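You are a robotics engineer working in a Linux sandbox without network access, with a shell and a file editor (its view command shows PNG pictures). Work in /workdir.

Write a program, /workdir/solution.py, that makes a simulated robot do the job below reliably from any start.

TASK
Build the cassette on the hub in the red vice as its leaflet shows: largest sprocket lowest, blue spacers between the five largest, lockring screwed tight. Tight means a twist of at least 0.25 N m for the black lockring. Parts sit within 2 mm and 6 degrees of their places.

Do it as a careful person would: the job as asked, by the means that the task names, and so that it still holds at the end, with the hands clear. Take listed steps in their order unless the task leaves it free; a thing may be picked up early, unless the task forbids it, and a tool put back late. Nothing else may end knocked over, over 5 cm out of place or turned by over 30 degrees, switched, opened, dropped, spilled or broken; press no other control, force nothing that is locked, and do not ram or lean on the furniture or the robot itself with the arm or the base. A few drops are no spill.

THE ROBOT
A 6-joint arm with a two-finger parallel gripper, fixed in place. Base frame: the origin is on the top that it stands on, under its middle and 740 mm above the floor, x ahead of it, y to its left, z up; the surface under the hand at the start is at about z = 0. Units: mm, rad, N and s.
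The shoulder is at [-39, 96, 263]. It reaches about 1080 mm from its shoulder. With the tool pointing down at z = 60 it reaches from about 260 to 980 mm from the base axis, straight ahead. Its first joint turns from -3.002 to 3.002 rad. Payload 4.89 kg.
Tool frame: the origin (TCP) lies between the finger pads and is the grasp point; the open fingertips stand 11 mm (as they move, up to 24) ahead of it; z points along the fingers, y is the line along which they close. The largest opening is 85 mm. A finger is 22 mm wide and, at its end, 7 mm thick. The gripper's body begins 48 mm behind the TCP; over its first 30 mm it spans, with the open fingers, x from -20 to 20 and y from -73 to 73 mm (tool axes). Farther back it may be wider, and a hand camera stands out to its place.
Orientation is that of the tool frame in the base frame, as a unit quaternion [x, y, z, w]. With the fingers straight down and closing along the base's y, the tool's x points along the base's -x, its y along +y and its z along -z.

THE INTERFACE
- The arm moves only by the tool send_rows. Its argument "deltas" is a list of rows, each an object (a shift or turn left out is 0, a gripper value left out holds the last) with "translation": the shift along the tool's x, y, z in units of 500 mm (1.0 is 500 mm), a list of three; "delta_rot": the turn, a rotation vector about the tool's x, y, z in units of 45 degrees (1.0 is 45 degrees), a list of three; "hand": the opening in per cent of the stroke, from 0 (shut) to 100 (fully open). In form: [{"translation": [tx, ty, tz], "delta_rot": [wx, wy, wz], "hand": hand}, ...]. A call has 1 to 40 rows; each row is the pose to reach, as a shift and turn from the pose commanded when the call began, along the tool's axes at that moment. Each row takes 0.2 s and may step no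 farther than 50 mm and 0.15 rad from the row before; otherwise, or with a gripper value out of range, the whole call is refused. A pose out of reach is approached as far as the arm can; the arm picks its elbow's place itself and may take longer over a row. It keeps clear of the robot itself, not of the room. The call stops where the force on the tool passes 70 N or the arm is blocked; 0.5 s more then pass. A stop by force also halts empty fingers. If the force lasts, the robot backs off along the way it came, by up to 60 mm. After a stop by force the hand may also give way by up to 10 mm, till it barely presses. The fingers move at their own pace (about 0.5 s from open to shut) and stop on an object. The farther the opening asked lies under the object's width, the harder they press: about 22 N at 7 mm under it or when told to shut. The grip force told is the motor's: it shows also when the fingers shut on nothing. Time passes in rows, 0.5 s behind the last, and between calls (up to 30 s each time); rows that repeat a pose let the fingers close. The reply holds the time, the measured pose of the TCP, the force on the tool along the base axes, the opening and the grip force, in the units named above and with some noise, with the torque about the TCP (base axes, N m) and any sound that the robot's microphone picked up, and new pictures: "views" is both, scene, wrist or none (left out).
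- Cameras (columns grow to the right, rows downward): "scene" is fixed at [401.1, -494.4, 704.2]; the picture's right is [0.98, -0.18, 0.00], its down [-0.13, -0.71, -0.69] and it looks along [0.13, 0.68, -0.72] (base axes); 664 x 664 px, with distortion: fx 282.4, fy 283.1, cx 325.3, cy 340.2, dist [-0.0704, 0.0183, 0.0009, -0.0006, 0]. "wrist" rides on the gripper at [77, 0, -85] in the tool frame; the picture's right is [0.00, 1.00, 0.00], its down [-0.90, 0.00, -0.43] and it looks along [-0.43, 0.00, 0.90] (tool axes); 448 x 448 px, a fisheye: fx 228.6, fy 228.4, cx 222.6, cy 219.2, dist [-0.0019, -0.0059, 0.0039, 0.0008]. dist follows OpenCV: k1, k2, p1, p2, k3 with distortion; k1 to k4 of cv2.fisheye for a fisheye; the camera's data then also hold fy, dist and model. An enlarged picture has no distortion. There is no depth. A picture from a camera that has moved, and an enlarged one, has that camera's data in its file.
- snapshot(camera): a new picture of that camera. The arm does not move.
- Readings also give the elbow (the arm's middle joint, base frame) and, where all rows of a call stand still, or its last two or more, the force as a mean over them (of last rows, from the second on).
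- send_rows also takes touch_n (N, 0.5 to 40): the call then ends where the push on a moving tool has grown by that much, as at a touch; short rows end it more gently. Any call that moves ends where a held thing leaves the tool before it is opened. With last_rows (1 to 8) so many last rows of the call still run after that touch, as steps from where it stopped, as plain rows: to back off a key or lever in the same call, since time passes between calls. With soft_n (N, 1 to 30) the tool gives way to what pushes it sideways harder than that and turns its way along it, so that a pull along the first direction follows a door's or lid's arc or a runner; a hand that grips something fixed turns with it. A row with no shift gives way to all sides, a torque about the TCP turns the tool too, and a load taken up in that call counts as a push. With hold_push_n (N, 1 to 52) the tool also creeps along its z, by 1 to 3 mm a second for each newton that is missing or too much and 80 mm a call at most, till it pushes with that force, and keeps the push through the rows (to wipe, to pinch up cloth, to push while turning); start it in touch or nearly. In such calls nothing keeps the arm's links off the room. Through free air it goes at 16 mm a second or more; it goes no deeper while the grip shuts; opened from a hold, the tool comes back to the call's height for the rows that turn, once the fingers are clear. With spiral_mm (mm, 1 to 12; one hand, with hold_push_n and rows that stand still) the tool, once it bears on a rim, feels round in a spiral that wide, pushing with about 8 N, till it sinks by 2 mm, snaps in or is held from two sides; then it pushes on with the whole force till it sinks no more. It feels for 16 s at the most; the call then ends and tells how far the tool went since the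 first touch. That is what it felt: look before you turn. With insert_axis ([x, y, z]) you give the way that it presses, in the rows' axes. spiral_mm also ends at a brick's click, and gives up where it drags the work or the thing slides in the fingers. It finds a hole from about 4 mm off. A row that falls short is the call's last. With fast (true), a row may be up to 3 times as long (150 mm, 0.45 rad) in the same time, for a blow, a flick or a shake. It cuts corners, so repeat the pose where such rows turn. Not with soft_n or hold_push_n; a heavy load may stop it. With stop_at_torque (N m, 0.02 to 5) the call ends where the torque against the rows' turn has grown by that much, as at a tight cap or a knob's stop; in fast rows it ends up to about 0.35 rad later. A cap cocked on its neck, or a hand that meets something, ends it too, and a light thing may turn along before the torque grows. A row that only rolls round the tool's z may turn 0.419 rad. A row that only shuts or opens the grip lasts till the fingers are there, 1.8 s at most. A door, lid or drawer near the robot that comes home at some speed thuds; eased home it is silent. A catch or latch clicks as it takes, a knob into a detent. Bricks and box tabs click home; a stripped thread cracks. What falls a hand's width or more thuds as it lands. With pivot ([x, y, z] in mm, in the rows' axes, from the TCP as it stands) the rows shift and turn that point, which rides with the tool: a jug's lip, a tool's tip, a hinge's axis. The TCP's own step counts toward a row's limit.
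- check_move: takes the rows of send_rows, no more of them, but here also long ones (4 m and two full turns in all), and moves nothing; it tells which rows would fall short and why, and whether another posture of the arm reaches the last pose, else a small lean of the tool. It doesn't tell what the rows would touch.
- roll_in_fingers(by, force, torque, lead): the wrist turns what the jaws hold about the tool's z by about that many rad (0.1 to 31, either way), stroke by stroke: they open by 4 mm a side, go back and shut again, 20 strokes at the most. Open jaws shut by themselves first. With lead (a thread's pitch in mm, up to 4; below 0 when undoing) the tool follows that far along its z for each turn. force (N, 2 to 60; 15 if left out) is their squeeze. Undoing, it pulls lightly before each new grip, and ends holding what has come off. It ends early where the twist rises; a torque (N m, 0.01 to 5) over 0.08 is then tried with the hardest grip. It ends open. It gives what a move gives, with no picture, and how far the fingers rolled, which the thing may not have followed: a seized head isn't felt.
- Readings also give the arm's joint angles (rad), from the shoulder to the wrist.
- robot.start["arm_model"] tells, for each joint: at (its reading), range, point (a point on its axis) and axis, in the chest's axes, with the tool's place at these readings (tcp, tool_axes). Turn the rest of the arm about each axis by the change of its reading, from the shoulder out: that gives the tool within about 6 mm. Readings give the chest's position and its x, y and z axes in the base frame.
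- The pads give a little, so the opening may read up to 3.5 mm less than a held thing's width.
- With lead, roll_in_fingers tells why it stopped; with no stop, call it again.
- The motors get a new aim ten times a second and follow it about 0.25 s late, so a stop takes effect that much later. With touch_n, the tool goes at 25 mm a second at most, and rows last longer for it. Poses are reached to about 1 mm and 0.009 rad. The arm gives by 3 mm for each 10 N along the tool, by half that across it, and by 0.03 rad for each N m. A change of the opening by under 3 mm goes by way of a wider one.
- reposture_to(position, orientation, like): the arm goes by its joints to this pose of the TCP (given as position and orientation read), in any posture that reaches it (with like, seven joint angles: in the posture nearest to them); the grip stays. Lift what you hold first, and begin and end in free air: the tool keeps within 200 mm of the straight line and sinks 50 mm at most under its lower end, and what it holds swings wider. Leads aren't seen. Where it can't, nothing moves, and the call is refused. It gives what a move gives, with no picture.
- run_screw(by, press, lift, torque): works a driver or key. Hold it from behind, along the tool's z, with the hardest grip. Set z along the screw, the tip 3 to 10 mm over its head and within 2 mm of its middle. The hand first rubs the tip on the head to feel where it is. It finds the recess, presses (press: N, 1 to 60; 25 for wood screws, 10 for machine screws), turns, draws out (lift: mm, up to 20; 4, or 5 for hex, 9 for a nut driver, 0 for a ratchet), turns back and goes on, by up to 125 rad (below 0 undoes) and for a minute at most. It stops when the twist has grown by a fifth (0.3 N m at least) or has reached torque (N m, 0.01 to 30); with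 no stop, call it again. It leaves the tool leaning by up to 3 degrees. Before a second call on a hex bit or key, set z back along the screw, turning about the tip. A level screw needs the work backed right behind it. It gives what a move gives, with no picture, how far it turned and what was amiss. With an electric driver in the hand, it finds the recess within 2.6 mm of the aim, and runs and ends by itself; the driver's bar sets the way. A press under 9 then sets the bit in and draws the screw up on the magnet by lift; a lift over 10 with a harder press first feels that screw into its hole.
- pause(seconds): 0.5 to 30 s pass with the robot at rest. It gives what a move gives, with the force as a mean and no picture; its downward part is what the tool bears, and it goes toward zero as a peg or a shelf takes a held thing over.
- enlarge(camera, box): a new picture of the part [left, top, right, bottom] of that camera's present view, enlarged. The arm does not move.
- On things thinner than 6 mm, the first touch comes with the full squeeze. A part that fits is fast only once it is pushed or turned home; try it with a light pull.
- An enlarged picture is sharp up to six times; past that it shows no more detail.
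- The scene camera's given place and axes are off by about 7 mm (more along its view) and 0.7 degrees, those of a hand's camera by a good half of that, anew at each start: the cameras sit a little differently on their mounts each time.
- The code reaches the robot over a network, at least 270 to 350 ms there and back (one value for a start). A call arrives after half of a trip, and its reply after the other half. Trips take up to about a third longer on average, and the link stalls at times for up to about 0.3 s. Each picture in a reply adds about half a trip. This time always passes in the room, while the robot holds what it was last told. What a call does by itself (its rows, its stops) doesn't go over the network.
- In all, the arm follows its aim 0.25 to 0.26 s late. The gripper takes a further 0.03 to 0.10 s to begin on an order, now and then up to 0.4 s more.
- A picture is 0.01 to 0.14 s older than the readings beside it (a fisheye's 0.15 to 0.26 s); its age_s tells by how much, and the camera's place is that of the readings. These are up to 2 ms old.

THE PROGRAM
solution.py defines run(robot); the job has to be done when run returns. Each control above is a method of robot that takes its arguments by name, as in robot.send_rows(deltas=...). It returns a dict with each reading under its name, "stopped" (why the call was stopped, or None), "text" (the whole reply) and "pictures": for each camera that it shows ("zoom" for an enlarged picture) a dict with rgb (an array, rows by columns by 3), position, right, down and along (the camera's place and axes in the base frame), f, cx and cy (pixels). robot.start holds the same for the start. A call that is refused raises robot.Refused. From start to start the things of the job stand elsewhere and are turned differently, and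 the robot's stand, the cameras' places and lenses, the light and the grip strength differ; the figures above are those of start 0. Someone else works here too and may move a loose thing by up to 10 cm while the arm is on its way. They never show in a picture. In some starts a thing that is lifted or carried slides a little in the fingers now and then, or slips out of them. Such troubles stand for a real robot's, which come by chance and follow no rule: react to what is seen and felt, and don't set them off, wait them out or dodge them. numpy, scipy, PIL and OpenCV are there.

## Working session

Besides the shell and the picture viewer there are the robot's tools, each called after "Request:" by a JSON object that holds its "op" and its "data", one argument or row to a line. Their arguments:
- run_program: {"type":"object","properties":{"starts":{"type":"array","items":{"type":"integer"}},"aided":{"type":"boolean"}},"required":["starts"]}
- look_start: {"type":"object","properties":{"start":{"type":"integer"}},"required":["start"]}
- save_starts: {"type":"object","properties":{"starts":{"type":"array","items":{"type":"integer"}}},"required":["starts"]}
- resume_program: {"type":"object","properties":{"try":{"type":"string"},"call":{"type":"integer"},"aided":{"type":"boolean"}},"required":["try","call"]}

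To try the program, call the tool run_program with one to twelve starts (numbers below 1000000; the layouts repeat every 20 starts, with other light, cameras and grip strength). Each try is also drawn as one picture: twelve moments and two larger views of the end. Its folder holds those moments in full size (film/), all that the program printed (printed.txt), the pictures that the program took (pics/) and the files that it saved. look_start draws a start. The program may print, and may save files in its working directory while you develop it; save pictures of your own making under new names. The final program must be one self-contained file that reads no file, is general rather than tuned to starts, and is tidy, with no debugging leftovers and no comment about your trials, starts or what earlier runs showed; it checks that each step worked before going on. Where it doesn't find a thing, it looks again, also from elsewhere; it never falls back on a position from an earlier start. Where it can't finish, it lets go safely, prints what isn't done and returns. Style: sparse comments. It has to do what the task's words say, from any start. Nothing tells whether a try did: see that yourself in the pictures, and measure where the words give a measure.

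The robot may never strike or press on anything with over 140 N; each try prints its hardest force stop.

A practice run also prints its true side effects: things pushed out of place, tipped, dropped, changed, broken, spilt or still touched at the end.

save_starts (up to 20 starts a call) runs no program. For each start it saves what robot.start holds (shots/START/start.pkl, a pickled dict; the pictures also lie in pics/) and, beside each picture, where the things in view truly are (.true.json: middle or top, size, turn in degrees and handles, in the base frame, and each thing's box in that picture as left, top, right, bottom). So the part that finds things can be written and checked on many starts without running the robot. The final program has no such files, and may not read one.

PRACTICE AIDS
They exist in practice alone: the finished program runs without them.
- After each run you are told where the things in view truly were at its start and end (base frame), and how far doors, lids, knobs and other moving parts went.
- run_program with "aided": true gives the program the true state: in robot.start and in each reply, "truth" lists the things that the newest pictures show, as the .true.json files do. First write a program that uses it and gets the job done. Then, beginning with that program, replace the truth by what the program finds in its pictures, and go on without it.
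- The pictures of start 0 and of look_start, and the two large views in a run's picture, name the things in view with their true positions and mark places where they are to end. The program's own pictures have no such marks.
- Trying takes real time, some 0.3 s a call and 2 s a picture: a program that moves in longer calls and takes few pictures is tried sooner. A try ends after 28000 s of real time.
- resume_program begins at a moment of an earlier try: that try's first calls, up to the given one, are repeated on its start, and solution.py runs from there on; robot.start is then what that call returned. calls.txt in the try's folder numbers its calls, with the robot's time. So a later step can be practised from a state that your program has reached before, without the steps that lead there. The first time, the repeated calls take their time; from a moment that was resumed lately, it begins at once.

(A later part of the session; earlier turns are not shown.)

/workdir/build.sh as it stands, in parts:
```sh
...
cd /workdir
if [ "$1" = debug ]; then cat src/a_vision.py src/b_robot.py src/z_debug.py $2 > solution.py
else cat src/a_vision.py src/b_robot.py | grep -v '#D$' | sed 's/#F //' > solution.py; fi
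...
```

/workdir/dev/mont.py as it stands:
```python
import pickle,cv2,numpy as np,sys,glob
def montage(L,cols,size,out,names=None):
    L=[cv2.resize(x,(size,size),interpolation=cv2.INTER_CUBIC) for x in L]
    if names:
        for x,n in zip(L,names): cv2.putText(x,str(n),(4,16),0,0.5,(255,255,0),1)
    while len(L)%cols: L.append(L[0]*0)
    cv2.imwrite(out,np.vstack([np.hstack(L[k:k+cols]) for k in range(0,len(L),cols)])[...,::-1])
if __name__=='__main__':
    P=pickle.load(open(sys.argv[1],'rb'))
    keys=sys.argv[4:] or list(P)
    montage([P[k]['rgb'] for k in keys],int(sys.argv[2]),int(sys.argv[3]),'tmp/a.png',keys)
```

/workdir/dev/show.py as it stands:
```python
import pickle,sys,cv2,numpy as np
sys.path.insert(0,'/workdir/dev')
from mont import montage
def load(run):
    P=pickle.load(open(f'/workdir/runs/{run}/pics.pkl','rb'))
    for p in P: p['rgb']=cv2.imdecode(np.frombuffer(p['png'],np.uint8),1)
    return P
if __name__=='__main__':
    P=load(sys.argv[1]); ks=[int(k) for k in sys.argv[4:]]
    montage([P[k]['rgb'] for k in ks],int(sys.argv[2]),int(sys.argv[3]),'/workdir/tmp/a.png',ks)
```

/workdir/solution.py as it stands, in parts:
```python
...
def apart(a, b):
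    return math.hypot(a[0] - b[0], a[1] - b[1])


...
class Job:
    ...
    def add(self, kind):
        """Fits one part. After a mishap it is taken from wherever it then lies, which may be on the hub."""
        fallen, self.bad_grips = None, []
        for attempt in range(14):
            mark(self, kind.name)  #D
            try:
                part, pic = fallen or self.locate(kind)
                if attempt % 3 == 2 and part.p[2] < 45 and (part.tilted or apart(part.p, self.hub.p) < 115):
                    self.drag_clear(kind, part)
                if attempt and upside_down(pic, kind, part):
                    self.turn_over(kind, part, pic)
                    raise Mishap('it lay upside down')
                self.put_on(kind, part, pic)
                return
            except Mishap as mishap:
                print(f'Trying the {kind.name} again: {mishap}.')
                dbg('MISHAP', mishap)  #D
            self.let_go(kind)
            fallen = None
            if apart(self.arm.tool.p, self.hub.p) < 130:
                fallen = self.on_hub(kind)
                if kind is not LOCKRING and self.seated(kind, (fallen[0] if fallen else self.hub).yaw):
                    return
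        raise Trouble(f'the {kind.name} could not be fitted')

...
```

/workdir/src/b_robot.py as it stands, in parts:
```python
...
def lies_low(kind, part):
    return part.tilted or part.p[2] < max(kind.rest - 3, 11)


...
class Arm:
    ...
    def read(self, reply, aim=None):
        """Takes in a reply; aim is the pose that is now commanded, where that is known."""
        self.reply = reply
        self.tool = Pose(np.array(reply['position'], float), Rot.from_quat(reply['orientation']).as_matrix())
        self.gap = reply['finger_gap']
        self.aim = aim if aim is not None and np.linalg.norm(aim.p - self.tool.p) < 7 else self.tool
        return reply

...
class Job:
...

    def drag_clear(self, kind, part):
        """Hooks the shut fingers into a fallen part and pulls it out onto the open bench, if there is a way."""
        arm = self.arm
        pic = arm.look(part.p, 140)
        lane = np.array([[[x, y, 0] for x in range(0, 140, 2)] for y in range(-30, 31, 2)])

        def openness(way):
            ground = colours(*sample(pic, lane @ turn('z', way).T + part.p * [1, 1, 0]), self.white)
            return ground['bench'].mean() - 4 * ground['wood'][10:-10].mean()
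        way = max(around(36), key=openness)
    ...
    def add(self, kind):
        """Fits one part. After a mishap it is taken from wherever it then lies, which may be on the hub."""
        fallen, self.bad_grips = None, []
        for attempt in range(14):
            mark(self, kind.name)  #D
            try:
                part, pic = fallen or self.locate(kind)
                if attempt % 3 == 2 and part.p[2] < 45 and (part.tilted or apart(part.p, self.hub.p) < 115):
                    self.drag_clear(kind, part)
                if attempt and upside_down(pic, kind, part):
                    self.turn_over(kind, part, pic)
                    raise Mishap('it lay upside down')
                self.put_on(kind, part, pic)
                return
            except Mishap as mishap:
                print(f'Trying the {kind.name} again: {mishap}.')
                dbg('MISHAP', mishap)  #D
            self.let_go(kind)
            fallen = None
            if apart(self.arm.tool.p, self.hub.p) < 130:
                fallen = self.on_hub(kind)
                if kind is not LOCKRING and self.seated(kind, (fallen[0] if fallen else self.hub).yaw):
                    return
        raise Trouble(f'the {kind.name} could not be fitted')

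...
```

Request:
{"op": "run_program", "data": {
  "starts": [4032,4005,4016,4014,4010,4009]
}}

```text
start 4032: the program ran to its end; ended at 2750 s after 1130 calls; force stops 1, the hardest at 83 N; side effects: none; picture: runs/048_start4032/film.png
truly, at the start (base frame, mm): eighteen-tooth sprocket middle [282.0, 416.0, 15.0], turned 56.0 degrees; sprocket spacer middle [400.0, 680.0, 15.0], turned 32.0 degrees; seventeen-tooth sprocket middle [195.0, 475.0, 15.0], turned 56.0 degrees; sprocket spacer middle [549.0, 603.0, 15.0], turned 32.0 degrees; sixteen-tooth sprocket middle [109.0, 533.0, 15.0], turned 56.0 degrees; sprocket spacer middle [509.0, 666.0, 15.0], turned 32.0 degrees; fifteen-tooth sprocket middle [338.0, 499.0, 15.0], turned 56.0 degrees; sprocket spacer middle [469.0, 730.0, 15.0], turned 32.0 degrees; fourteen-tooth sprocket middle [251.0, 558.0, 15.0], turned 56.0 degrees; thirteen-tooth sprocket middle [165.0, 616.0, 16.0], turned 56.0 degrees; twelve-tooth sprocket middle [472.0, 566.0, 16.0], turned 32.0 degrees; black lockring middle [352.0, 751.0, 7.0], turned 70.0 degrees
truly, at the end (base frame, mm): eighteen-tooth sprocket middle [277.0, 642.0, 119.0], turned 46.0 degrees; sprocket spacer middle [398.0, 677.0, 16.0], turned -22.0 degrees; seventeen-tooth sprocket middle [194.0, 476.0, 15.0], turned 56.0 degrees; sprocket spacer middle [550.0, 604.0, 15.0], turned 32.0 degrees; sixteen-tooth sprocket middle [107.0, 540.0, 15.0], turned -139.0 degrees; sprocket spacer middle [510.0, 667.0, 15.0], turned 32.0 degrees; fifteen-tooth sprocket middle [336.0, 500.0, 15.0], turned 56.0 degrees; sprocket spacer middle [470.0, 730.0, 15.0], turned 32.0 degrees; fourteen-tooth sprocket middle [252.0, 557.0, 15.0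], turned 34.0 degrees; thirteen-tooth sprocket middle [217.0, 640.0, 11.0], turned 162.0 degrees; twelve-tooth sprocket middle [473.0, 567.0, 16.0], turned 32.0 degrees; black lockring middle [352.0, 751.0, 7.0], turned 40.0 degrees; spacer rest middle [473.0, 644.0, 7.0], turned 32.0 degrees; valve core box middle [573.0, 819.0, 12.0], turned 40.0 degrees; leaflet middle [57.0, 839.0, 133.0], turned 45.0 degrees; sprocket rest middle [221.0, 517.0, 7.0], turned 56.0 degrees

start 4005: the program ran to its end; ended at 1748 s after 757 calls; force stops 0; side effects: none; picture: runs/048_start4005/film.png
truly, at the start (base frame, mm): eighteen-tooth sprocket middle [338.0, 154.0, 15.0], turned -2.0 degrees; sprocket spacer middle [727.0, 274.0, 15.0], turned -35.0 degrees; seventeen-tooth sprocket middle [342.0, 259.0, 15.0], turned -2.0 degrees; sprocket spacer middle [714.0, 106.0, 15.0], turned -35.0 degrees; sixteen-tooth sprocket middle [345.0, 362.0, 15.0], turned -2.0 degrees; sprocket spacer middle [757.0, 167.0, 15.0], turned -35.0 degrees; fifteen-tooth sprocket middle [438.0, 151.0, 15.0], turned -2.0 degrees; sprocket spacer middle [800.0, 229.0, 15.0], turned -35.0 degrees; fourteen-tooth sprocket middle [442.0, 256.0, 15.0], turned -2.0 degrees; thirteen-tooth sprocket middle [445.0, 359.0, 16.0], turned -2.0 degrees; twelve-tooth sprocket middle [650.0, 163.0, 16.0], turned -35.0 degrees; black lockring middle [685.0, 399.0, 7.0], turned 33.0 degrees; leaflet middle [521.0, 547.0, 133.0], turned 0.0 degrees; ball ring middle [180.0, 348.0, 8.0], turned 0.0 degrees; leaflet middle [-25.0, 542.0, 133.0], turned 0.0 degrees; large ball cage middle [85.0, 383.0, 3.0], turned 0.0 degrees
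truly, at the end (base frame, mm): eighteen-tooth sprocket middle [550.0, 258.0, 125.0], turned 3.0 degrees; sprocket spacer middle [727.0, 274.0, 15.0], turned -35.0 degrees; seventeen-tooth sprocket middle [342.0, 259.0, 15.0], turned -2.0 degrees; sprocket spacer middle [711.0, 104.0, 16.0], turned 54.0 degrees; sixteen-tooth sprocket middle [413.0, 329.0, 15.0], turned -24.0 degrees; sprocket spacer middle [757.0, 168.0, 15.0], turned -35.0 degrees; fifteen-tooth sprocket middle [438.0, 151.0, 15.0], turned -2.0 degrees; sprocket spacer middle [800.0, 229.0, 15.0], turned -35.0 degrees; fourteen-tooth sprocket middle [440.0, 257.0, 15.0], turned 12.0 degrees; thirteen-tooth sprocket middle [441.0, 359.0, 17.0], turned -2.0 degrees; twelve-tooth sprocket middle [650.0, 163.0, 16.0], turned -35.0 degrees; black lockring middle [685.0, 398.0, 7.0], turned -85.0 degrees; leaflet middle [522.0, 553.0, 133.0], turned 0.0 degrees; spacer rest middle [722.0, 192.0, 7.0], turned -35.0 degrees; valve core box middle [885.0, 173.0, 12.0], turned -5.0 degrees; sprocket rest middle [392.0, 258.0, 7.0], turned -2.0 degrees

start 4016: the program ran to its end; ended at 1761 s after 782 calls; force stops 0; side effects: none; picture: runs/048_start4016/film.png
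truly, at the start (base frame, mm): eighteen-tooth sprocket middle [281.0, 399.0, 15.0], turned 64.0 degrees; sprocket spacer middle [351.0, 703.0, 15.0], turned 52.0 degrees; seventeen-tooth sprocket middle [186.0, 445.0, 15.0], turned 64.0 degrees; sprocket spacer middle [517.0, 681.0, 15.0], turned 52.0 degrees; sixteen-tooth sprocket middle [94.0, 490.0, 15.0], turned 64.0 degrees; sprocket spacer middle [458.0, 727.0, 15.0], turned 52.0 degrees; fifteen-tooth sprocket middle [324.0, 489.0, 15.0], turned 64.0 degrees; sprocket spacer middle [399.0, 773.0, 15.0], turned 52.0 degrees; fourteen-tooth sprocket middle [230.0, 535.0, 15.0], turned 64.0 degrees; thirteen-tooth sprocket middle [137.0, 580.0, 16.0], turned 64.0 degrees; twelve-tooth sprocket middle [457.0, 620.0, 16.0], turned 52.0 degrees; black lockring middle [276.0, 778.0, 7.0], turned 63.0 degrees; leaflet middle [-330.0, 436.0, 133.0], turned 45.0 degrees; ball ring middle [-49.0, 444.0, 8.0], turned 45.0 degrees; large ball cage middle [-140.0, 401.0, 3.0], turned 45.0 degrees; sliding clutch middle [-87.0, 348.0, 4.0], turned 45.0 degrees
truly, at the end (base frame, mm): eighteen-tooth sprocket middle [277.0, 642.0, 119.0], turned 43.0 degrees; sprocket spacer middle [301.0, 580.0, 2.0], turned -69.0 degrees; seventeen-tooth sprocket middle [187.0, 446.0, 15.0], turned 63.0 degrees; sprocket spacer middle [513.0, 683.0, 15.0], turned 52.0 degrees; sixteen-tooth sprocket middle [94.0, 488.0, 15.0], turned 169.0 degrees; sprocket spacer middle [240.0, 458.0, 8.0], turned -107.0 degrees; fifteen-tooth sprocket middle [325.0, 489.0, 15.0], turned 64.0 degrees; sprocket spacer middle [394.0, 774.0, 15.0], turned 52.0 degrees; fourteen-tooth sprocket middle [232.0, 536.0, 15.0], turned 168.0 degrees; thirteen-tooth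 sprocket middle [136.0, 579.0, 16.0], turned -130.0 degrees; twelve-tooth sprocket middle [453.0, 621.0, 16.0], turned 52.0 degrees; black lockring middle [278.0, 785.0, 7.0], turned -170.0 degrees; leaflet middle [105.0, 879.0, 133.0], turned 46.0 degrees; spacer rest middle [428.0, 694.0, 7.0], turned 53.0 degrees; valve core box middle [574.0, 819.0, 12.0], turned 40.0 degrees; sprocket rest middle [209.0, 490.0, 7.0], turned 64.0 degrees

start 4014: the program ran to its end; ended at 1936 s after 790 calls; force stops 0; side effects: none; picture: runs/048_start4014/film.png
truly, at the start (base frame, mm): eighteen-tooth sprocket middle [357.0, 153.0, 15.0], turned -6.0 degrees; sprocket spacer middle [707.0, 296.0, 16.0], turned -21.0 degrees; seventeen-tooth sprocket middle [367.0, 258.0, 15.0], turned -6.0 degrees; sprocket spacer middle [736.0, 130.0, 16.0], turned -21.0 degrees; sixteen-tooth sprocket middle [377.0, 360.0, 15.0], turned -6.0 degrees; sprocket spacer middle [762.0, 200.0, 16.0], turned -21.0 degrees; fifteen-tooth sprocket middle [456.0, 143.0, 15.0], turned -6.0 degrees; sprocket spacer middle [789.0, 270.0, 16.0], turned -21.0 degrees; fourteen-tooth sprocket middle [467.0, 248.0, 15.0], turned -6.0 degrees; thirteen-tooth sprocket middle [477.0, 350.0, 16.0], turned -6.0 degrees; twelve-tooth sprocket middle [660.0, 170.0, 16.0], turned -21.0 degrees; black lockring middle [624.0, 393.0, 7.0], turned -112.0 degrees; ball ring middle [230.0, 348.0, 8.0], turned 0.0 degrees; leaflet middle [25.0, 542.0, 133.0], turned 0.0 degrees; gear ring middle [230.0, 258.0, 15.0], turned 0.0 degrees; large ball cage middle [135.0, 383.0, 3.0], turned 0.0 degrees
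truly, at the end (base frame, mm): eighteen-tooth sprocket middle [600.0, 258.0, 119.0], turned -3.0 degrees; sprocket spacer middle [713.0, 300.0, 15.0], turned -28.0 degrees; seventeen-tooth sprocket middle [367.0, 259.0, 15.0], turned -5.0 degrees; sprocket spacer middle [644.0, 291.0, 6.0], turned -141.0 degrees; sixteen-tooth sprocket middle [329.0, 197.0, 10.0], turned -33.0 degrees; sprocket spacer middle [762.0, 200.0, 16.0], turned -21.0 degrees; fifteen-tooth sprocket middle [456.0, 143.0, 15.0], turned -6.0 degrees; sprocket spacer middle [788.0, 271.0, 16.0], turned -21.0 degrees; fourteen-tooth sprocket middle [467.0, 247.0, 15.0], turned -170.0 degrees; thirteen-tooth sprocket middle [476.0, 351.0, 17.0], turned -31.0 degrees; twelve-tooth sprocket middle [659.0, 169.0, 16.0], turned -21.0 degrees; black lockring middle [624.0, 394.0, 7.0], turned 24.0 degrees; leaflet middle [617.0, 548.0, 133.0], turned 1.0 degrees; spacer rest middle [722.0, 215.0, 7.0], turned -21.0 degrees; sprocket rest middle [417.0, 253.0, 7.0], turned -6.0 degrees; valve core box middle [935.0, 173.0, 12.0], turned -5.0 degrees

start 4010: the program ran to its end; ended at 2470 s after 962 calls; force stops 0; side effects: none; picture: runs/048_start4010/film.png
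truly, at the start (base frame, mm): eighteen-tooth sprocket middle [391.0, 112.0, 15.0], turned -16.0 degrees; sprocket spacer middle [788.0, 276.0, 15.0], turned 9.0 degrees; seventeen-tooth sprocket middle [420.0, 213.0, 15.0], turned -16.0 degrees; sprocket spacer middle [896.0, 146.0, 15.0], turned 9.0 degrees; sixteen-tooth sprocket middle [448.0, 312.0, 15.0], turned -16.0 degrees; sprocket spacer middle [884.0, 220.0, 15.0], turned 9.0 degrees; fifteen-tooth sprocket middle [487.0, 85.0, 15.0], turned -16.0 degrees; sprocket spacer middle [872.0, 294.0, 15.0], turned 9.0 degrees; fourteen-tooth sprocket middle [516.0, 186.0, 15.0], turned -16.0 degrees; thirteen-tooth sprocket middle [544.0, 285.0, 16.0], turned -16.0 degrees; twelve-tooth sprocket middle [810.0, 143.0, 16.0], turned 9.0 degrees; black lockring middle [771.0, 369.0, 7.0], turned -14.0 degrees; sprocket rest middle [468.0, 200.0, 7.0], turned -16.0 degrees
truly, at the end (base frame, mm): eighteen-tooth sprocket middle [649.0, 258.0, 119.0], turned -1.0 degrees; sprocket spacer middle [788.0, 276.0, 15.0], turned 9.0 degrees; seventeen-tooth sprocket middle [420.0, 213.0, 15.0], turned -16.0 degrees; sprocket spacer middle [682.0, 191.0, 2.0], turned 71.0 degrees; sixteen-tooth sprocket middle [455.0, 318.0, 15.0], turned -59.0 degrees; sprocket spacer middle [883.0, 220.0, 16.0], turned -131.0 degrees; fifteen-tooth sprocket middle [487.0, 85.0, 15.0], turned -16.0 degrees; sprocket spacer middle [872.0, 294.0, 15.0], turned 9.0 degrees; fourteen-tooth sprocket middle [598.0, 334.0, 5.0], turned 76.0 degrees; thirteen-tooth sprocket middle [576.0, 279.0, 9.0], turned -1.0 degrees; twelve-tooth sprocket middle [810.0, 143.0, 16.0], turned 9.0 degrees; black lockring middle [602.0, 339.0, 20.0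], turned -47.0 degrees; spacer rest middle [842.0, 214.0, 7.0], turned 9.0 degrees; valve core box middle [984.0, 173.0, 12.0], turned -5.0 degrees; leaflet middle [687.0, 554.0, 133.0], turned 0.0 degrees; puncture kit middle [989.0, 73.0, 11.0], turned 86.0 degrees

start 4009: the program ran to its end; ended at 1880 s after 850 calls; force stops 0; side effects: none; picture: runs/048_start4009/film.png
truly, at the start (base frame, mm): eighteen-tooth sprocket middle [278.0, 225.0, 15.0], turned -23.0 degrees; sprocket spacer middle [670.0, 267.0, 15.0], turned 9.0 degrees; seventeen-tooth sprocket middle [319.0, 322.0, 15.0], turned -23.0 degrees; sprocket spacer middle [776.0, 136.0, 15.0], turned 9.0 degrees; sixteen-tooth sprocket middle [359.0, 416.0, 15.0], turned -23.0 degrees; sprocket spacer middle [764.0, 211.0, 15.0], turned 9.0 degrees; fifteen-tooth sprocket middle [370.0, 186.0, 15.0], turned -23.0 degrees; sprocket spacer middle [753.0, 285.0, 15.0], turned 9.0 degrees; fourteen-tooth sprocket middle [411.0, 282.0, 15.0], turned -23.0 degrees; thirteen-tooth sprocket middle [451.0, 377.0, 16.0], turned -23.0 degrees; twelve-tooth sprocket middle [690.0, 134.0, 16.0], turned 9.0 degrees; black lockring middle [688.0, 447.0, 7.0], turned 16.0 degrees
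truly, at the end (base frame, mm): eighteen-tooth sprocket middle [550.0, 308.0, 123.0], turned -2.0 degrees; sprocket spacer middle [670.0, 267.0, 15.0], turned 9.0 degrees; seventeen-tooth sprocket middle [319.0, 322.0, 15.0], turned -23.0 degrees; sprocket spacer middle [776.0, 136.0, 15.0], turned 9.0 degrees; sixteen-tooth sprocket middle [364.0, 426.0, 15.0], turned -65.0 degrees; sprocket spacer middle [766.0, 207.0, 15.0], turned -85.0 degrees; fifteen-tooth sprocket middle [370.0, 186.0, 15.0], turned -23.0 degrees; sprocket spacer middle [753.0, 285.0, 15.0], turned 9.0 degrees; fourteen-tooth sprocket middle [412.0, 283.0, 15.0], turned 21.0 degrees; thirteen-tooth sprocket middle [449.0, 377.0, 16.0], turned -67.0 degrees; twelve-tooth sprocket middle [690.0, 134.0, 16.0], turned 9.0 degrees; black lockring middle [689.0, 447.0, 7.0], turned -29.0 degrees; leaflet middle [637.0, 601.0, 133.0], turned -1.0 degrees; spacer rest middle [722.0, 204.0, 7.0], turned 9.0 degrees; valve core box middle [885.0, 223.0, 12.0], turned -5.0 degrees; rim tape box middle [970.0, 238.0, 12.0], turned 4.0 degrees
```

```bash
cd /workdir && for d in runs/048_*; do echo $d; grep RESULT $d/log.txt | sed 's/RESULT //; s/ \[pic.*//' | tr '\n' ';' | cut -c1-700; echo; done; python3 dev/fails.py 048 6 | cut -c1-200; grep -n -B8 -A3 "passed\|over 70\|force on the tool pass" runs/048_start4032/log.txt | cut -c1-170 | head -40; grep -h "stopped:" runs/048_*/log.txt | sed 's/row [0-9]*//' | cut -c1-70 | sort | uniq -c
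```

```text
runs/048_start4005
sp 3 199 OK;sp 1 93 OK;sp 1 86 OK;sp 3 176 OK;sp 1 88 OK;sp 1 89 OK;sp 1 94 OK;16 2 171 OK;14 3 272 OK;13 0 153 FAILED the 13-tooth sprocket was not found;lo 2 248 OK;

runs/048_start4009
sp 1 108 OK;sp 1 86 OK;sp 1 88 OK;sp 1 95 OK;sp 1 93 OK;sp 3 168 OK;sp 1 87 OK;16 2 200 OK;14 4 295 OK;13 5 419 OK;lo 1 162 OK;

runs/048_start4010
sp 1 111 OK;sp 1 94 OK;sp 3 180 OK;sp 3 174 OK;sp 1 100 OK;sp 1 106 OK;sp 1 112 OK;16 4 518 OK;14 6 523 FAILED the 14-tooth sprocket was not found;13 1 212 FAILED the 13-tooth sprocket was not found;lo 1 260 FAILED the lockring was not found;

runs/048_start4014
sp 1 110 OK;sp 1 91 OK;sp 1 91 OK;sp 3 178 OK;sp 14 670 FAILED the spacer could not be fitted;16 1 188 FAILED the 16-tooth sprocket was not found;14 1 227 OK;13 1 127 OK;lo 1 162 OK;

runs/048_start4016
sp 1 102 OK;sp 14 286 FAILED the spacer could not be fitted;16 4 392 OK;14 3 254 OK;13 9 473 OK;lo 1 174 OK;

runs/048_start4032
sp 1 105 OK;sp 3 169 OK;sp 1 87 OK;sp 4 237 OK;sp 1 86 OK;sp 1 88 OK;sp 3 171 OK;16 2 228 OK;14 5 392 OK;13 14 952 FAILED the 13-tooth sprocket could not be fitted;lo 1 153 OK;

## start4005 HUB [549.89 257.96 147.99] -0.0 white [- RESULT 13 0 153 FAILED the 13-tooth sprocket was not found
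  
## start4010 HUB [649.03 258.19 148.27] 0.1 white [0. RESULT 14 6 523 FAILED the 14-tooth sprocket was not found
   <(sabotage)>
   @606,191,7 t7 p218 y91 L-0.2 c9 d-2.3 <out>
   @599,192,7 t7 p229 DRAG 255.0 0.9 19.7 20.5 22.9 h(-0,0,-0.4) h(-6,-21,-0.2) h(-12,-44,-0.3) h(-18,-65,-0.3) <things>
   @577,110,4 t0 p231 y-57 L1.0 c8 d-2.9 @658,12,3 t0 p233 d-2.2 <out>
   @650,15,4 t0 p239 y39 L1.0 c8 d-2.8 @648,19,3 t0 p241 d-2.4 <down>
   @661,-8,4 t0 p243 y14 L1.0 c8 d-3.1 <out>
  
## start4010 HUB [649.03 258.19 148.27] 0.1 white [0. RESULT 13 1 212 FAILED the 13-tooth sprocket was not found
   <(sabotage)>
  
## start4010 HUB [649.03 258.19 148.27] 0.1 white [0. RESULT lo 1 260 FAILED the lockring was not found
   <(sabotage)>
  
## start4014 HUB [599.97 257.88 148.02] 0.0 white [-0 RESULT sp 14 670 FAILED the spacer could not be fitted
   <(sabotage)>
   @645,286,8 t13 p97 y25 L0.2 c-12 <blocked>
   @646,286,9 t14 p102 DRAG 75.0 0.9 0.4 2.0 40.1 h(-1,-1,5.2) h(6,20,-0.4) h(12,42,-0.3) h(18,65,-0.3) <things>
   @645,286,9 t14 p117 y358 L0.2 c-13 d-6.7 d-7.4 <it>
   @646,286,9 t13 p123 y25 L0.2 c-11 <blocked>
   @646,286,9 t14 p128 DRAG 75.0 0.9 0.6 1.5 40.1 h(0,-1,4.6) h(6,21,-0.3) h(12,43,-0.2) h(18,64,-0.2) <things>
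   @645,287,9 t13 p135 y29 L0.2 c-11 <blocked>
   @645,288,9 t13 p140 y360 L0.35 c-10 <blocked>
   @645,287,9 t13 p145 DRAG 75.0 0.9 -0.1 0.7 40.1 h(1,-0,3.9) h(6,21,0.0) h(12,43,-0.2) h(18,64,-0.1) <things>
   @645,289,10 t13 p152 y62 L0.2 c-11 d-25.7 d-26.0 <it>
   @645,290,9 t13 p158 y33 L0.2 c-11 <blocked>
   @645,289,9 t13 p163 DRAG 75.0 0.9 -0.6 0.3 40.1 h(1,-1,4.1) h(7,22,-0.1) h(12,42,-0.1) h(19,65,-0.2) <things>
   @644,291,9 t12 p170 y274 L-0.2 c-13 <blocked>
   @644,291,9 t12 p175 y334 L0.2 c-18 <blocked>
  
## start4014 HUB [599.97 257.88 148.02] 0.0 white [-0 RESULT 16 1 188 FAILED the 16-tooth sprocket was not found
   <(sabotage)>
  
## start4016 HUB [276.59 641.66 148.02] 45.3 white [  RESULT sp 14 286 FAILED the spacer could not be fitted
   <(sabotage)>
   @240,458,10 t0 p56 y40 L0 c22 d-10.9 <it>
   @240,458,10 t0 p58 y70 L0 c22 d-9.9 <it>
   @240,458,10 t0 p60 y100 L0 c23 d-12.6 <it>
   @240,458,10 t0 p62 y10 L0 c23 d-11.0 <it>
   @240,458,11 t0 p64 y340 L0 c23 d-12.9 <it>
   @240,458,10 t0 p66 y40 L0 c22 d-11.0 <it>
   @240,458,10 t0 p68 y130 L0 c22 d-13.1 <it>
   @240,458,10 t0 p70 y70 L0 c23 d-9.7 <it>
   @240,458,10 t0 p72 y100 L0 c23 d-12.4 <it>
   @239,458,11 t0 p74 y10 L0 c23 d-11.0 <it>
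   @240,458,10 t0 p76 y340 L0 c23 d-12.7 <it>
   @240,458,10 t0 p78 y40 L0 c22 d-10.4 <it>
  
## start4016 HUB [276.59 641.66 148.02] 45.3 white [  RESULT 13 9 473 OK
   <(sabotage)>
   @230,601,7 t10 p169 y46 L-0.55 c3 d-0.4 <moved>
   @217,611,9 t13 p177 DRAG 155.0 0.9 12.9 14.7 40.1 h(-1,-1,0.4) h(-20,9,-0.2) h(-41,18,-0.2) h(-62,27,-0.4) <things>
   @136,646,3 t0 p179 y149 L0.7 c5 d-7.9 <it>
   @136,646,3 t0 p181 y108 L0.7 c5 d-3.3 <it>
   @136,647,3 t0 p183 y79 L0.7 c6 d-3.7 @450,502,3 t0 p185 d-2.4 <out>
   @447,501,3 t0 p191 y173 L0.7 c19 d-3.8 <it>
   @449,507,3 t0 p193 y76 L0.7 c18 d-3.5 <it>
   @450,508,3 t0 p195 y34 L1.0 c8 d-2.7 @452,505,3 t0 p197 d-2.3 <down>
   @466,493,6 t0 p199 y29 L0 c16 d-1.1
## start4032 HUB [276.29 641.82 148.11] 45.0 white [  RESULT 13 14 952 FAILED the 13-tooth sprocket could not be f
   <(sabotage)>
   @230,618,12 t6 p239 y76 L-0.2 c-11 <blocked>
   @230,617,12 t6 p244 DRAG 125.0 0.8 -2.9 -0.4 40.1 h(-1,-2,7.1) h(-14,16,3.5) <things>
   @218,633,10 t2 p250 y38 L-0.7 c-3 d-2.8 <out>
   @217,640,10 t16 p266 y127 L0.2 c-12 d-21.1 d-21.1 <it>
   @216,641,10 t16 p272 DRAG 115.0 0.9 -0.2 2.4 40.1 h(0,0,15.3) h(-10,21,0.0) h(-18,41,-0.3) h(-28,61,-0.2) <things>
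   @217,639,11 t16 p285 y176 L0.2 c-10 d-25.1 d-25.7 <it>
   @217,639,11 t16 p291 y127 L0.2 c-12 d-20.9 d-20.9 <it>
   @217,639,10 t16 p297 DRAG 125.0 0.9 0.3 2.9 40.1 h(1,-0,13.9) h(-13,19,-0.1) h(-26,37,-0.3) h(-39,56,-0.2) <things>
   @217,639,11 t16 p310 y386 L-0.35 c-6 d-1.4 <it>
   @217,640,11 t15 p316 y173 L0.2 c-11 <blocked>
   @217,640,11 t15 p321 DRAG 125.0 0.9 0.6 3.2 40.1 h(0,1,14.3) h(-12,19,-0.1) h(-26,37,-0.1) h(-39,55,-0.2) <things>
   @217,640,11 t15 p328 y123 L0.2 c-13 <blocked>
   @217,640,11 t15 p333 y413 L-0.35 c-13 <blocked>
  
441- inspect 14-tooth sprocket [444.45 435.51   3.6 ] -26.1 0.1 1.0
442-  ink 0.67
443- plan 51.0 1.0 rails None merit 5.48 clear 8.25 [pic 223]
444- again [444.99 435.48   2.11] -26.2 0.2 1.0
445-   stopped: stopped in row 5: the force on the tool changed by as much a [451.4 442.7  19. ] [0.4, 0.4, 1.1]
446- down [ 4.46 -0.42 -2.54] False
447- gripped 57.6 57.59 17.3 [-10.15   0.37  17.7 ] [-0.7, 0.9, -0.1] [pic 224]
448- in hand [-9.21 -0.32 17.64] moved [ 0.94 -0.32 -0.06] tilt 0.1 dyaw 0.0 0.89 57.6
449:   stopped: stopped in row 7: the force on the tool passed its limit at  [247.4 561.5 130.9] [0.6, 0.6, -1.8]
450-   stopped: stopped in row 1: the force on the tool changed by as much a [248.5 561.4 132.9] [-0.2, 0.1, -0.6]
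451-   SOUND ['heard: thud']
452-RESULT 14 5 392 OK
      1    stopped: None [224.1 725.  195.5] [-0.7, 0.0, -0.2] [pic 141]
      1    stopped: None [224.5 725.2 205.7] [0.8, -0.5, -0.8] [pic 140]
      1    stopped: None [226.6 726.6 185. ] [-0.5, 0.3, 0.2]
      1    stopped: None [629.4 372.9 205.5] [0.5, 0.3, -0.3]
      1    stopped: None [629.5 373.1 205.1] [0.0, -0.3, -0.8]
      1    stopped: None [630.8 368.5 196.9] [-0.1, 0.0, -0.2] [pic 151]
      1    stopped: None [631.7 369.7 186.3] [-0.5, -0.1, -0.8] [pic 150]
      1    stopped: None [634.  370.2 167.9] [-1.0, -0.4, 1.2]
      1    stopped: stopped in : it sank and bears again, or is held from  [59
      2    stopped: stopped in : the arm was blocked (hand on something ou [36
      1    stopped: stopped in : the arm was blocked (hand on something ou [44
      1    stopped: stopped in : the arm was blocked (hand on something out [3
      1    stopped: stopped in : the arm was blocked (hand on something out [4
      1    stopped: stopped in : the arm was blocked (hand on something out [6
      1    stopped: stopped in : the force on the tool changed by as much  [19
      1    stopped: stopped in : the force on the tool changed by as much  [20
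      2    stopped: stopped in : the force on the tool changed by as much  [21
      2    stopped: stopped in : the force on the tool changed by as much  [27
      1    stopped: stopped in : the force on the tool changed by as much  [28
      1    stopped: stopped in : the force on the tool changed by as much  [37
      1    stopped: stopped in : the force on the tool changed by as much  [42
      1    stopped: stopped in : the force on the tool changed by as much  [45
      3    stopped: stopped in : the force on the tool changed by as much  [46
      2    stopped: stopped in : the force on the tool changed by as much  [47
      2    stopped: stopped in : the force on the tool changed by as much  [51
      2    stopped: stopped in : the force on the tool changed by as much  [52
      1    stopped: stopped in : the force on the tool changed by as much  [54
      2    stopped: stopped in : the force on the tool changed by as much  [55
      1    stopped: stopped in : the force on the tool changed by as much  [56
      1    stopped: stopped in : the force on the tool changed by as much  [57
      1    stopped: stopped in : the force on the tool changed by as much  [59
      4    stopped: stopped in : the force on the tool changed by as much  [65
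      2    stopped: stopped in : the force on the tool changed by as much  [66
     26    stopped: stopped in : the force on the tool changed by as much a [1
     59    stopped: stopped in : the force on the tool changed by as much a [2
     12    stopped: stopped in : the force on the tool changed by as much a [3
     22    stopped: stopped in : the force on the tool changed by as much a [4
     57    stopped: stopped in : the force on the tool changed by as much a [5
     62    stopped: stopped in : the force on the tool changed by as much a [6
      8    stopped: stopped in : the force on the tool changed by as much a [7
      1    stopped: stopped in : the force on the tool changed by as much a [8
      1    stopped: stopped in : the force on the tool passed its limit at  [2
      1    stopped: stopped in : the held thing left the tool; the command [27
      1    stopped: stopped in : the held thing left the tool; the command [39
      1    stopped: stopped in : the held thing left the tool; the command [46
      1    stopped: stopped in : the held thing left the tool; the command [47
      1    stopped: stopped in : the held thing left the tool; the command [51
      3    stopped: stopped in : the held thing left the tool; the commande [2
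      1    stopped: stopped in : the held thing left the tool; the commande [3
      4    stopped: stopped in : the held thing left the tool; the commande [4
      6    stopped: stopped in : the held thing left the tool; the commande [5
      4    stopped: stopped in : the held thing left the tool; the commande [6
      1    stopped: stopped in : the held thing left the tool; the commande [7
```

```bash
cd /workdir && for d in runs/0*_start*; do if [ -f $d/solution.py ] && ! grep -q "dev only\|SABOTAGE" $d/solution.py; then echo "$d $(grep -h 'slipped\|shifted' $d/printed.txt 2>/dev/null | sed 's/Trying the //; s/ again: it//' | tr '\n' ' ' | cut -c1-140)"; fi; done > tmp/slips.txt; wc -l tmp/slips.txt; awk 'NF>1' tmp/slips.txt; grep -n -B4 -A2 "arm was blocked" runs/048_*/log.txt | cut -c1-190 | head -60
```

```text
103 tmp/slips.txt
runs/015_start1 12-tooth sprocket has shifted in the fingers. 12-tooth sprocket has shifted in the fingers. 12-tooth sprocket has shifted in the fingers. 
runs/030_start1003 lockring slipped out. 
runs/032_start1012 spacer slipped out. 
runs/033_start3052 14-tooth sprocket slipped out. 
runs/042_start4014 lockring slipped out. lockring slipped out. lockring slipped out. 
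runs/042_start4019 spacer slipped out. 
runs/042_start4032 spacer slipped out. spacer slipped out. spacer slipped out. 
runs/048_start4005/log.txt-304- down [ 4.11  0.59 -2.26] False
runs/048_start4005/log.txt-305- gripped 66.1 65.81 13.5 [-9.54 -0.65 15.78] [0.2, -0.6, 0.6] [pic 152]
runs/048_start4005/log.txt-306- in hand [-9.46 -0.15 15.95] moved [ 0.08 -0.15  0.18] tilt 0.9 dyaw -0.4 0.92 65.5
runs/048_start4005/log.txt-307-   stopped: stopped in row 7: the held thing left the tool; the commande [417.6 331.8 206.1] [-0.1, 0.5, 0.1]
runs/048_start4005/log.txt:308:   stopped: stopped in row 35: the arm was blocked (hand on something ou [364.8 348.6  98.5] [-0.1, -0.8, 0.0]
runs/048_start4005/log.txt-309-RESULT 16 2 171 OK
runs/048_start4005/log.txt-310-== 14-tooth sprocket call 525 t 1074.3 [pic 153] [pic 154]
--
runs/048_start4009/log.txt-282-   stopped: stopped in row 5: the force on the tool changed by as much a [513.1  56.9  17.5] [0.2, -0.5, 0.6]
runs/048_start4009/log.txt-283- down [ 3.56  1.2  -2.86] False
runs/048_start4009/log.txt-284- gripped 65.9 65.81 17.2 [-9.1  -1.15 16.32] [-0.9, 0.6, 0.5] [pic 145]
runs/048_start4009/log.txt-285- in hand [-8.28  0.02 16.75] moved [0.83 0.02 0.43] tilt 1.1 dyaw -0.8 0.98 65.9
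runs/048_start4009/log.txt:286:   stopped: stopped in row 11: the arm was blocked (hand on something ou [361.1 426.6 147.5] [-0.6, 0.4, -0.6]
runs/048_start4009/log.txt:287:   stopped: stopped in row 8: the arm was blocked (hand on something out [364.6 433.8 136.3] [0.6, -0.3, 0.0]
runs/048_start4009/log.txt-288-   SOUND ['heard: thud']
runs/048_start4009/log.txt-289-RESULT 16 2 200 OK
--
runs/048_start4010/log.txt-299-  ink 0.03
runs/048_start4010/log.txt-300- spot [(156.7604217529297, array([660.,  16.,   0.]))]
runs/048_start4010/log.txt-301- plan 78.3 0.85 rails None merit -51.37 clear -4.75 [pic 169]
runs/048_start4010/log.txt-302- again [647.97 344.63   2.57] -0.4 0.4 0.99
runs/048_start4010/log.txt:303:   stopped: stopped in row 7: the arm was blocked (hand on something out [653.6 342.9  29.2] [0.2, -0.2, 0.4]
runs/048_start4010/log.txt-304- down [15.25 -5.86 -5.19] False
runs/048_start4010/log.txt-305- gripped 60.5 65.81 0.1 [-21.15   6.51  18.3 ] [0.6, 1.0, 0.7]
--
runs/048_start4010/log.txt-361-   stopped: stopped in row 5: the force on the tool changed by as much a [673.4  -8.7  17.7] [-0.1, -0.3, 1.1]
runs/048_start4010/log.txt-362- down [ 3.45 -0.84 -2.27] False
runs/048_start4010/log.txt-363- gripped 65.6 65.81 17.5 [-8.79  0.43 15.37] [-0.6, 0.3, 0.9] [pic 203]
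runs/048_start4010/log.txt-364- in hand [-8.91  0.2  16.17] moved [-0.12  0.2   0.79] tilt 0.1 dyaw 0.1 0.9 65.6
runs/048_start4010/log.txt:365:   stopped: stopped in row 13: the arm was blocked (hand on something ou [449.4 321.1  70. ] [1.0, 0.7, -0.2]
runs/048_start4010/log.txt:366:   stopped: stopped in row 8: the arm was blocked (hand on something out [454.7 326.1  53.6] [-0.4, 0.2, -0.7]
runs/048_start4010/log.txt-367-RESULT 16 4 518 OK
runs/048_start4010/log.txt-368-== 14-tooth sprocket call 640 t 1474.2 [pic 204] [pic 205]
```

```bash
cd /workdir && python3 - <<'E'
import sys; sys.path.insert(0,'dev')
from show import load; from mont import montage
ims=[];lab=[]
for r,ks in (('4014',(97,98,102)),('4016',(56,57)),('4032',(266,267))):
    P=load('048_start'+r)
    for k in ks: ims.append(P[k]['rgb']); lab.append(f'{r} {k}')
P=load('048_start4010'); ims.append(P[-1]['rgb']); lab.append('4010 last')
montage(ims,4,320,'tmp/a.png',lab)
E
tail -42 runs/048_start4010/log.txt | cut -c1-130 | grep -v "^seen.*\[\])\]"; grep -h "seated" runs/048_start4005/log.txt runs/048_start4009/log.txt | cut -c1-80 | awk '{printf "%s/%s ", $2,$7}'
```

```text
 inspect 13-tooth sprocket [455.03 317.19  18.6 ] 0.0 0.0 0.0 [pic 286]
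 inspect 13-tooth sprocket [811.05 142.5    8.07] -208.4 28.5 0.32 [pic 287] [pic 288]
seen [('13', [(786, 276), (810, 141)])] [pic 289] [pic 290]
seen [('13', [(786, 276), (455, 317)])] [pic 291]
 inspect 13-tooth sprocket [787.34 277.12  20.18] -188.6 34.0 0.42 [pic 292]
 inspect 13-tooth sprocket [455.03 317.19  18.6 ] 0.0 0.0 0.0 [pic 293]
 inspect 13-tooth sprocket [809.34 141.75  13.29] -153.8 12.6 0.33 [pic 294] [pic 295]
seen [('13', [(810, 142), (454, 318)])] [pic 296] [pic 297]
seen [('13', [(455, 318), (811, 143)])] [pic 298]
 inspect 13-tooth sprocket [455.03 318.19  18.6 ] 0.0 0.0 0.0 [pic 299]
 inspect 13-tooth sprocket [811.99 139.81   1.76] -31.8 28.7 0.32 [pic 300]
 inspect 13-tooth sprocket [480.53  85.57  11.42] 60.8 25.7 0.2 [pic 301]
 inspect 13-tooth sprocket [421.03 213.19  18.6 ] 0.0 0.0 0.0
RESULT 13 1 212 FAILED the 13-tooth sprocket was not found
== lockring call 906 t 2209.2 [pic 302] [pic 303]
seen [('lo', [(768, 367), (786, 274)])] [pic 304] [pic 305]
seen [('lo', [(768, 367), (786, 274)])] [pic 306]
 inspect lockring [770.29 369.17  15.36] 13.9 0.7 0.81
 plan 350.0 0 rails None merit 10.28 clear 27.28 [pic 307]
 again [770.55 369.21  13.83] 13.9 1.3 0.69
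 down [ 0.02  1.   -0.02] True
 gripped 40.8 40.8 17.6 [ 0.02 -0.93 14.47] [-0.6, 0.3, 1.2]
   SOUND ['heard: thud']
SABOTAGE [614.  292.5 202.3]
MISHAP it slipped out (sabotage) [pic 308]
 inspect lockring [647.95 255.5  139.96] 17.7 44.0 0.47 [pic 309]
 inspect lockring [646.92 260.7  133.52] 5.8 22.0 0.42 [pic 310]
 inspect lockring [646.42 262.89 142.05] -9.4 43.7 0.4
== lockring call 932 t 2307.7 [pic 311] [pic 312]
seen [('lo', [(785, 274), (868, 292)])] [pic 313] [pic 314]
seen [('lo', [(785, 274), (868, 292)])] [pic 315]
 inspect lockring [789.02 271.88  23.09] 5.6 39.7 0.43 [pic 316]
 inspect lockring [871.68 298.44   3.32] 8.3 34.3 0.38 [pic 317] [pic 318]
seen [('lo', [(785, 275), (867, 294)])] [pic 319] [pic 320]
seen [('lo', [(785, 275), (867, 294)])] [pic 321]
 inspect lockring [785.67 278.95  22.01] -1.9 39.4 0.45 [pic 322]
 inspect lockring [871.12 304.89  -0.13] 7.7 20.0 0.41 [pic 323]
 inspect lockring [882.98 230.72   0.97] -4.1 20.6 0.37 [pic 324] [pic 325]
seen [('lo', [(785, 276)])] [pic 326] [pic 327]
seen [('lo', [(785, 276)])] [pic 328]
 inspect lockring [792.63 274.78  23.9 ] -2.4 38.3 0.47
RESULT lo 1 260 FAILED the lockring was not found
-0.46/0.61 -4.23/0.0 -4.16/0.0 0.08/0.0 1.35/0.0 -1.4/0.0 -4.7/0.0 -4.28/0.0 -2.53/0.0 -3.26/0.0 8.16/0.2 -11.22/0.0 -0.45/0.6 1.58/0.0 0.89/0.0 1.44/0.0 1.6/0.0 2.06/0.0 1.04/0.0 0.44/0.0 1.87/0.0 9.65/0.19 -9.17/0.13 1.61/0.0 
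```

View /workdir/tmp/a.png

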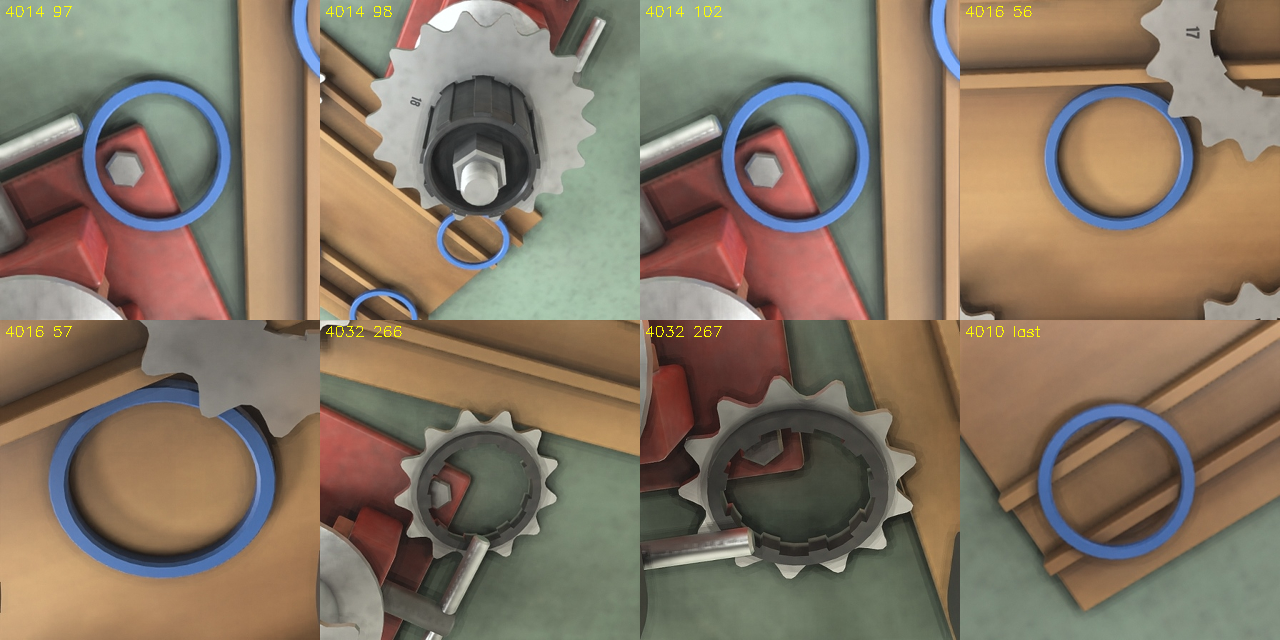

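```bash
cd /workdir && python3 - <<'E'
s=open('src/b_robot.py').read()
def rep(old,new):
    global s
    assert s.count(old)==1, old
    s=s.replace(old,new)
rep("""                if attempt % 3 == 2 and part.p[2] < 45 and (part.tilted or apart(part.p, self.hub.p) < 115):
""","""                if self.cramped(kind, part, attempt):
""")
rep('''    def drag_clear(self, kind, part):
''','''    def cramped(self, kind, part, attempt):
        """A fallen part is pulled clear at once if it lies flat by the vice, else when it can't be taken."""
        by_vice = apart(part.p, self.hub.p) < 115
        if attempt < 2:
            return by_vice and lies_low(kind, part) and not part.tilted
        return attempt % 3 == 2 and part.p[2] < 45 and (by_vice or part.tilted)

    def drag_clear(self, kind, part):
''')
open('src/b_robot.py','w').write(s)
E
./build.sh; cp solution.py tmp/clean_049.py; awk 'length>120' solution.py; wc -l solution.py; cat dev/expo.py; ls -d runs/*_start7; ls shots | wc -l
```

```text
1307 solution.py
import pickle,numpy as np,os,sys
sys.path.insert(0,'/workdir/dev')
from mont import montage
R=[]
for s in sorted(int(d) for d in os.listdir('/workdir/shots')):
    st=pickle.load(open(f'/workdir/shots/{s}/start.pkl','rb'))
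    w=st['pictures']['wrist']['rgb'][60:260,100:350]
    R.append((int(np.median(w)),s,round((w.max(-1)>250).mean(),2),st['pictures']['wrist']['rgb']))
R.sort(key=lambda r:r[0])
print([r[:3] for r in R[:8]]); print([r[:3] for r in R[-16:]])
sel=R[:3]+R[-9:]
montage([r[3] for r in sel],4,300,'/workdir/tmp/a.png',[r[1] for r in sel])
runs/016_start7
120
```

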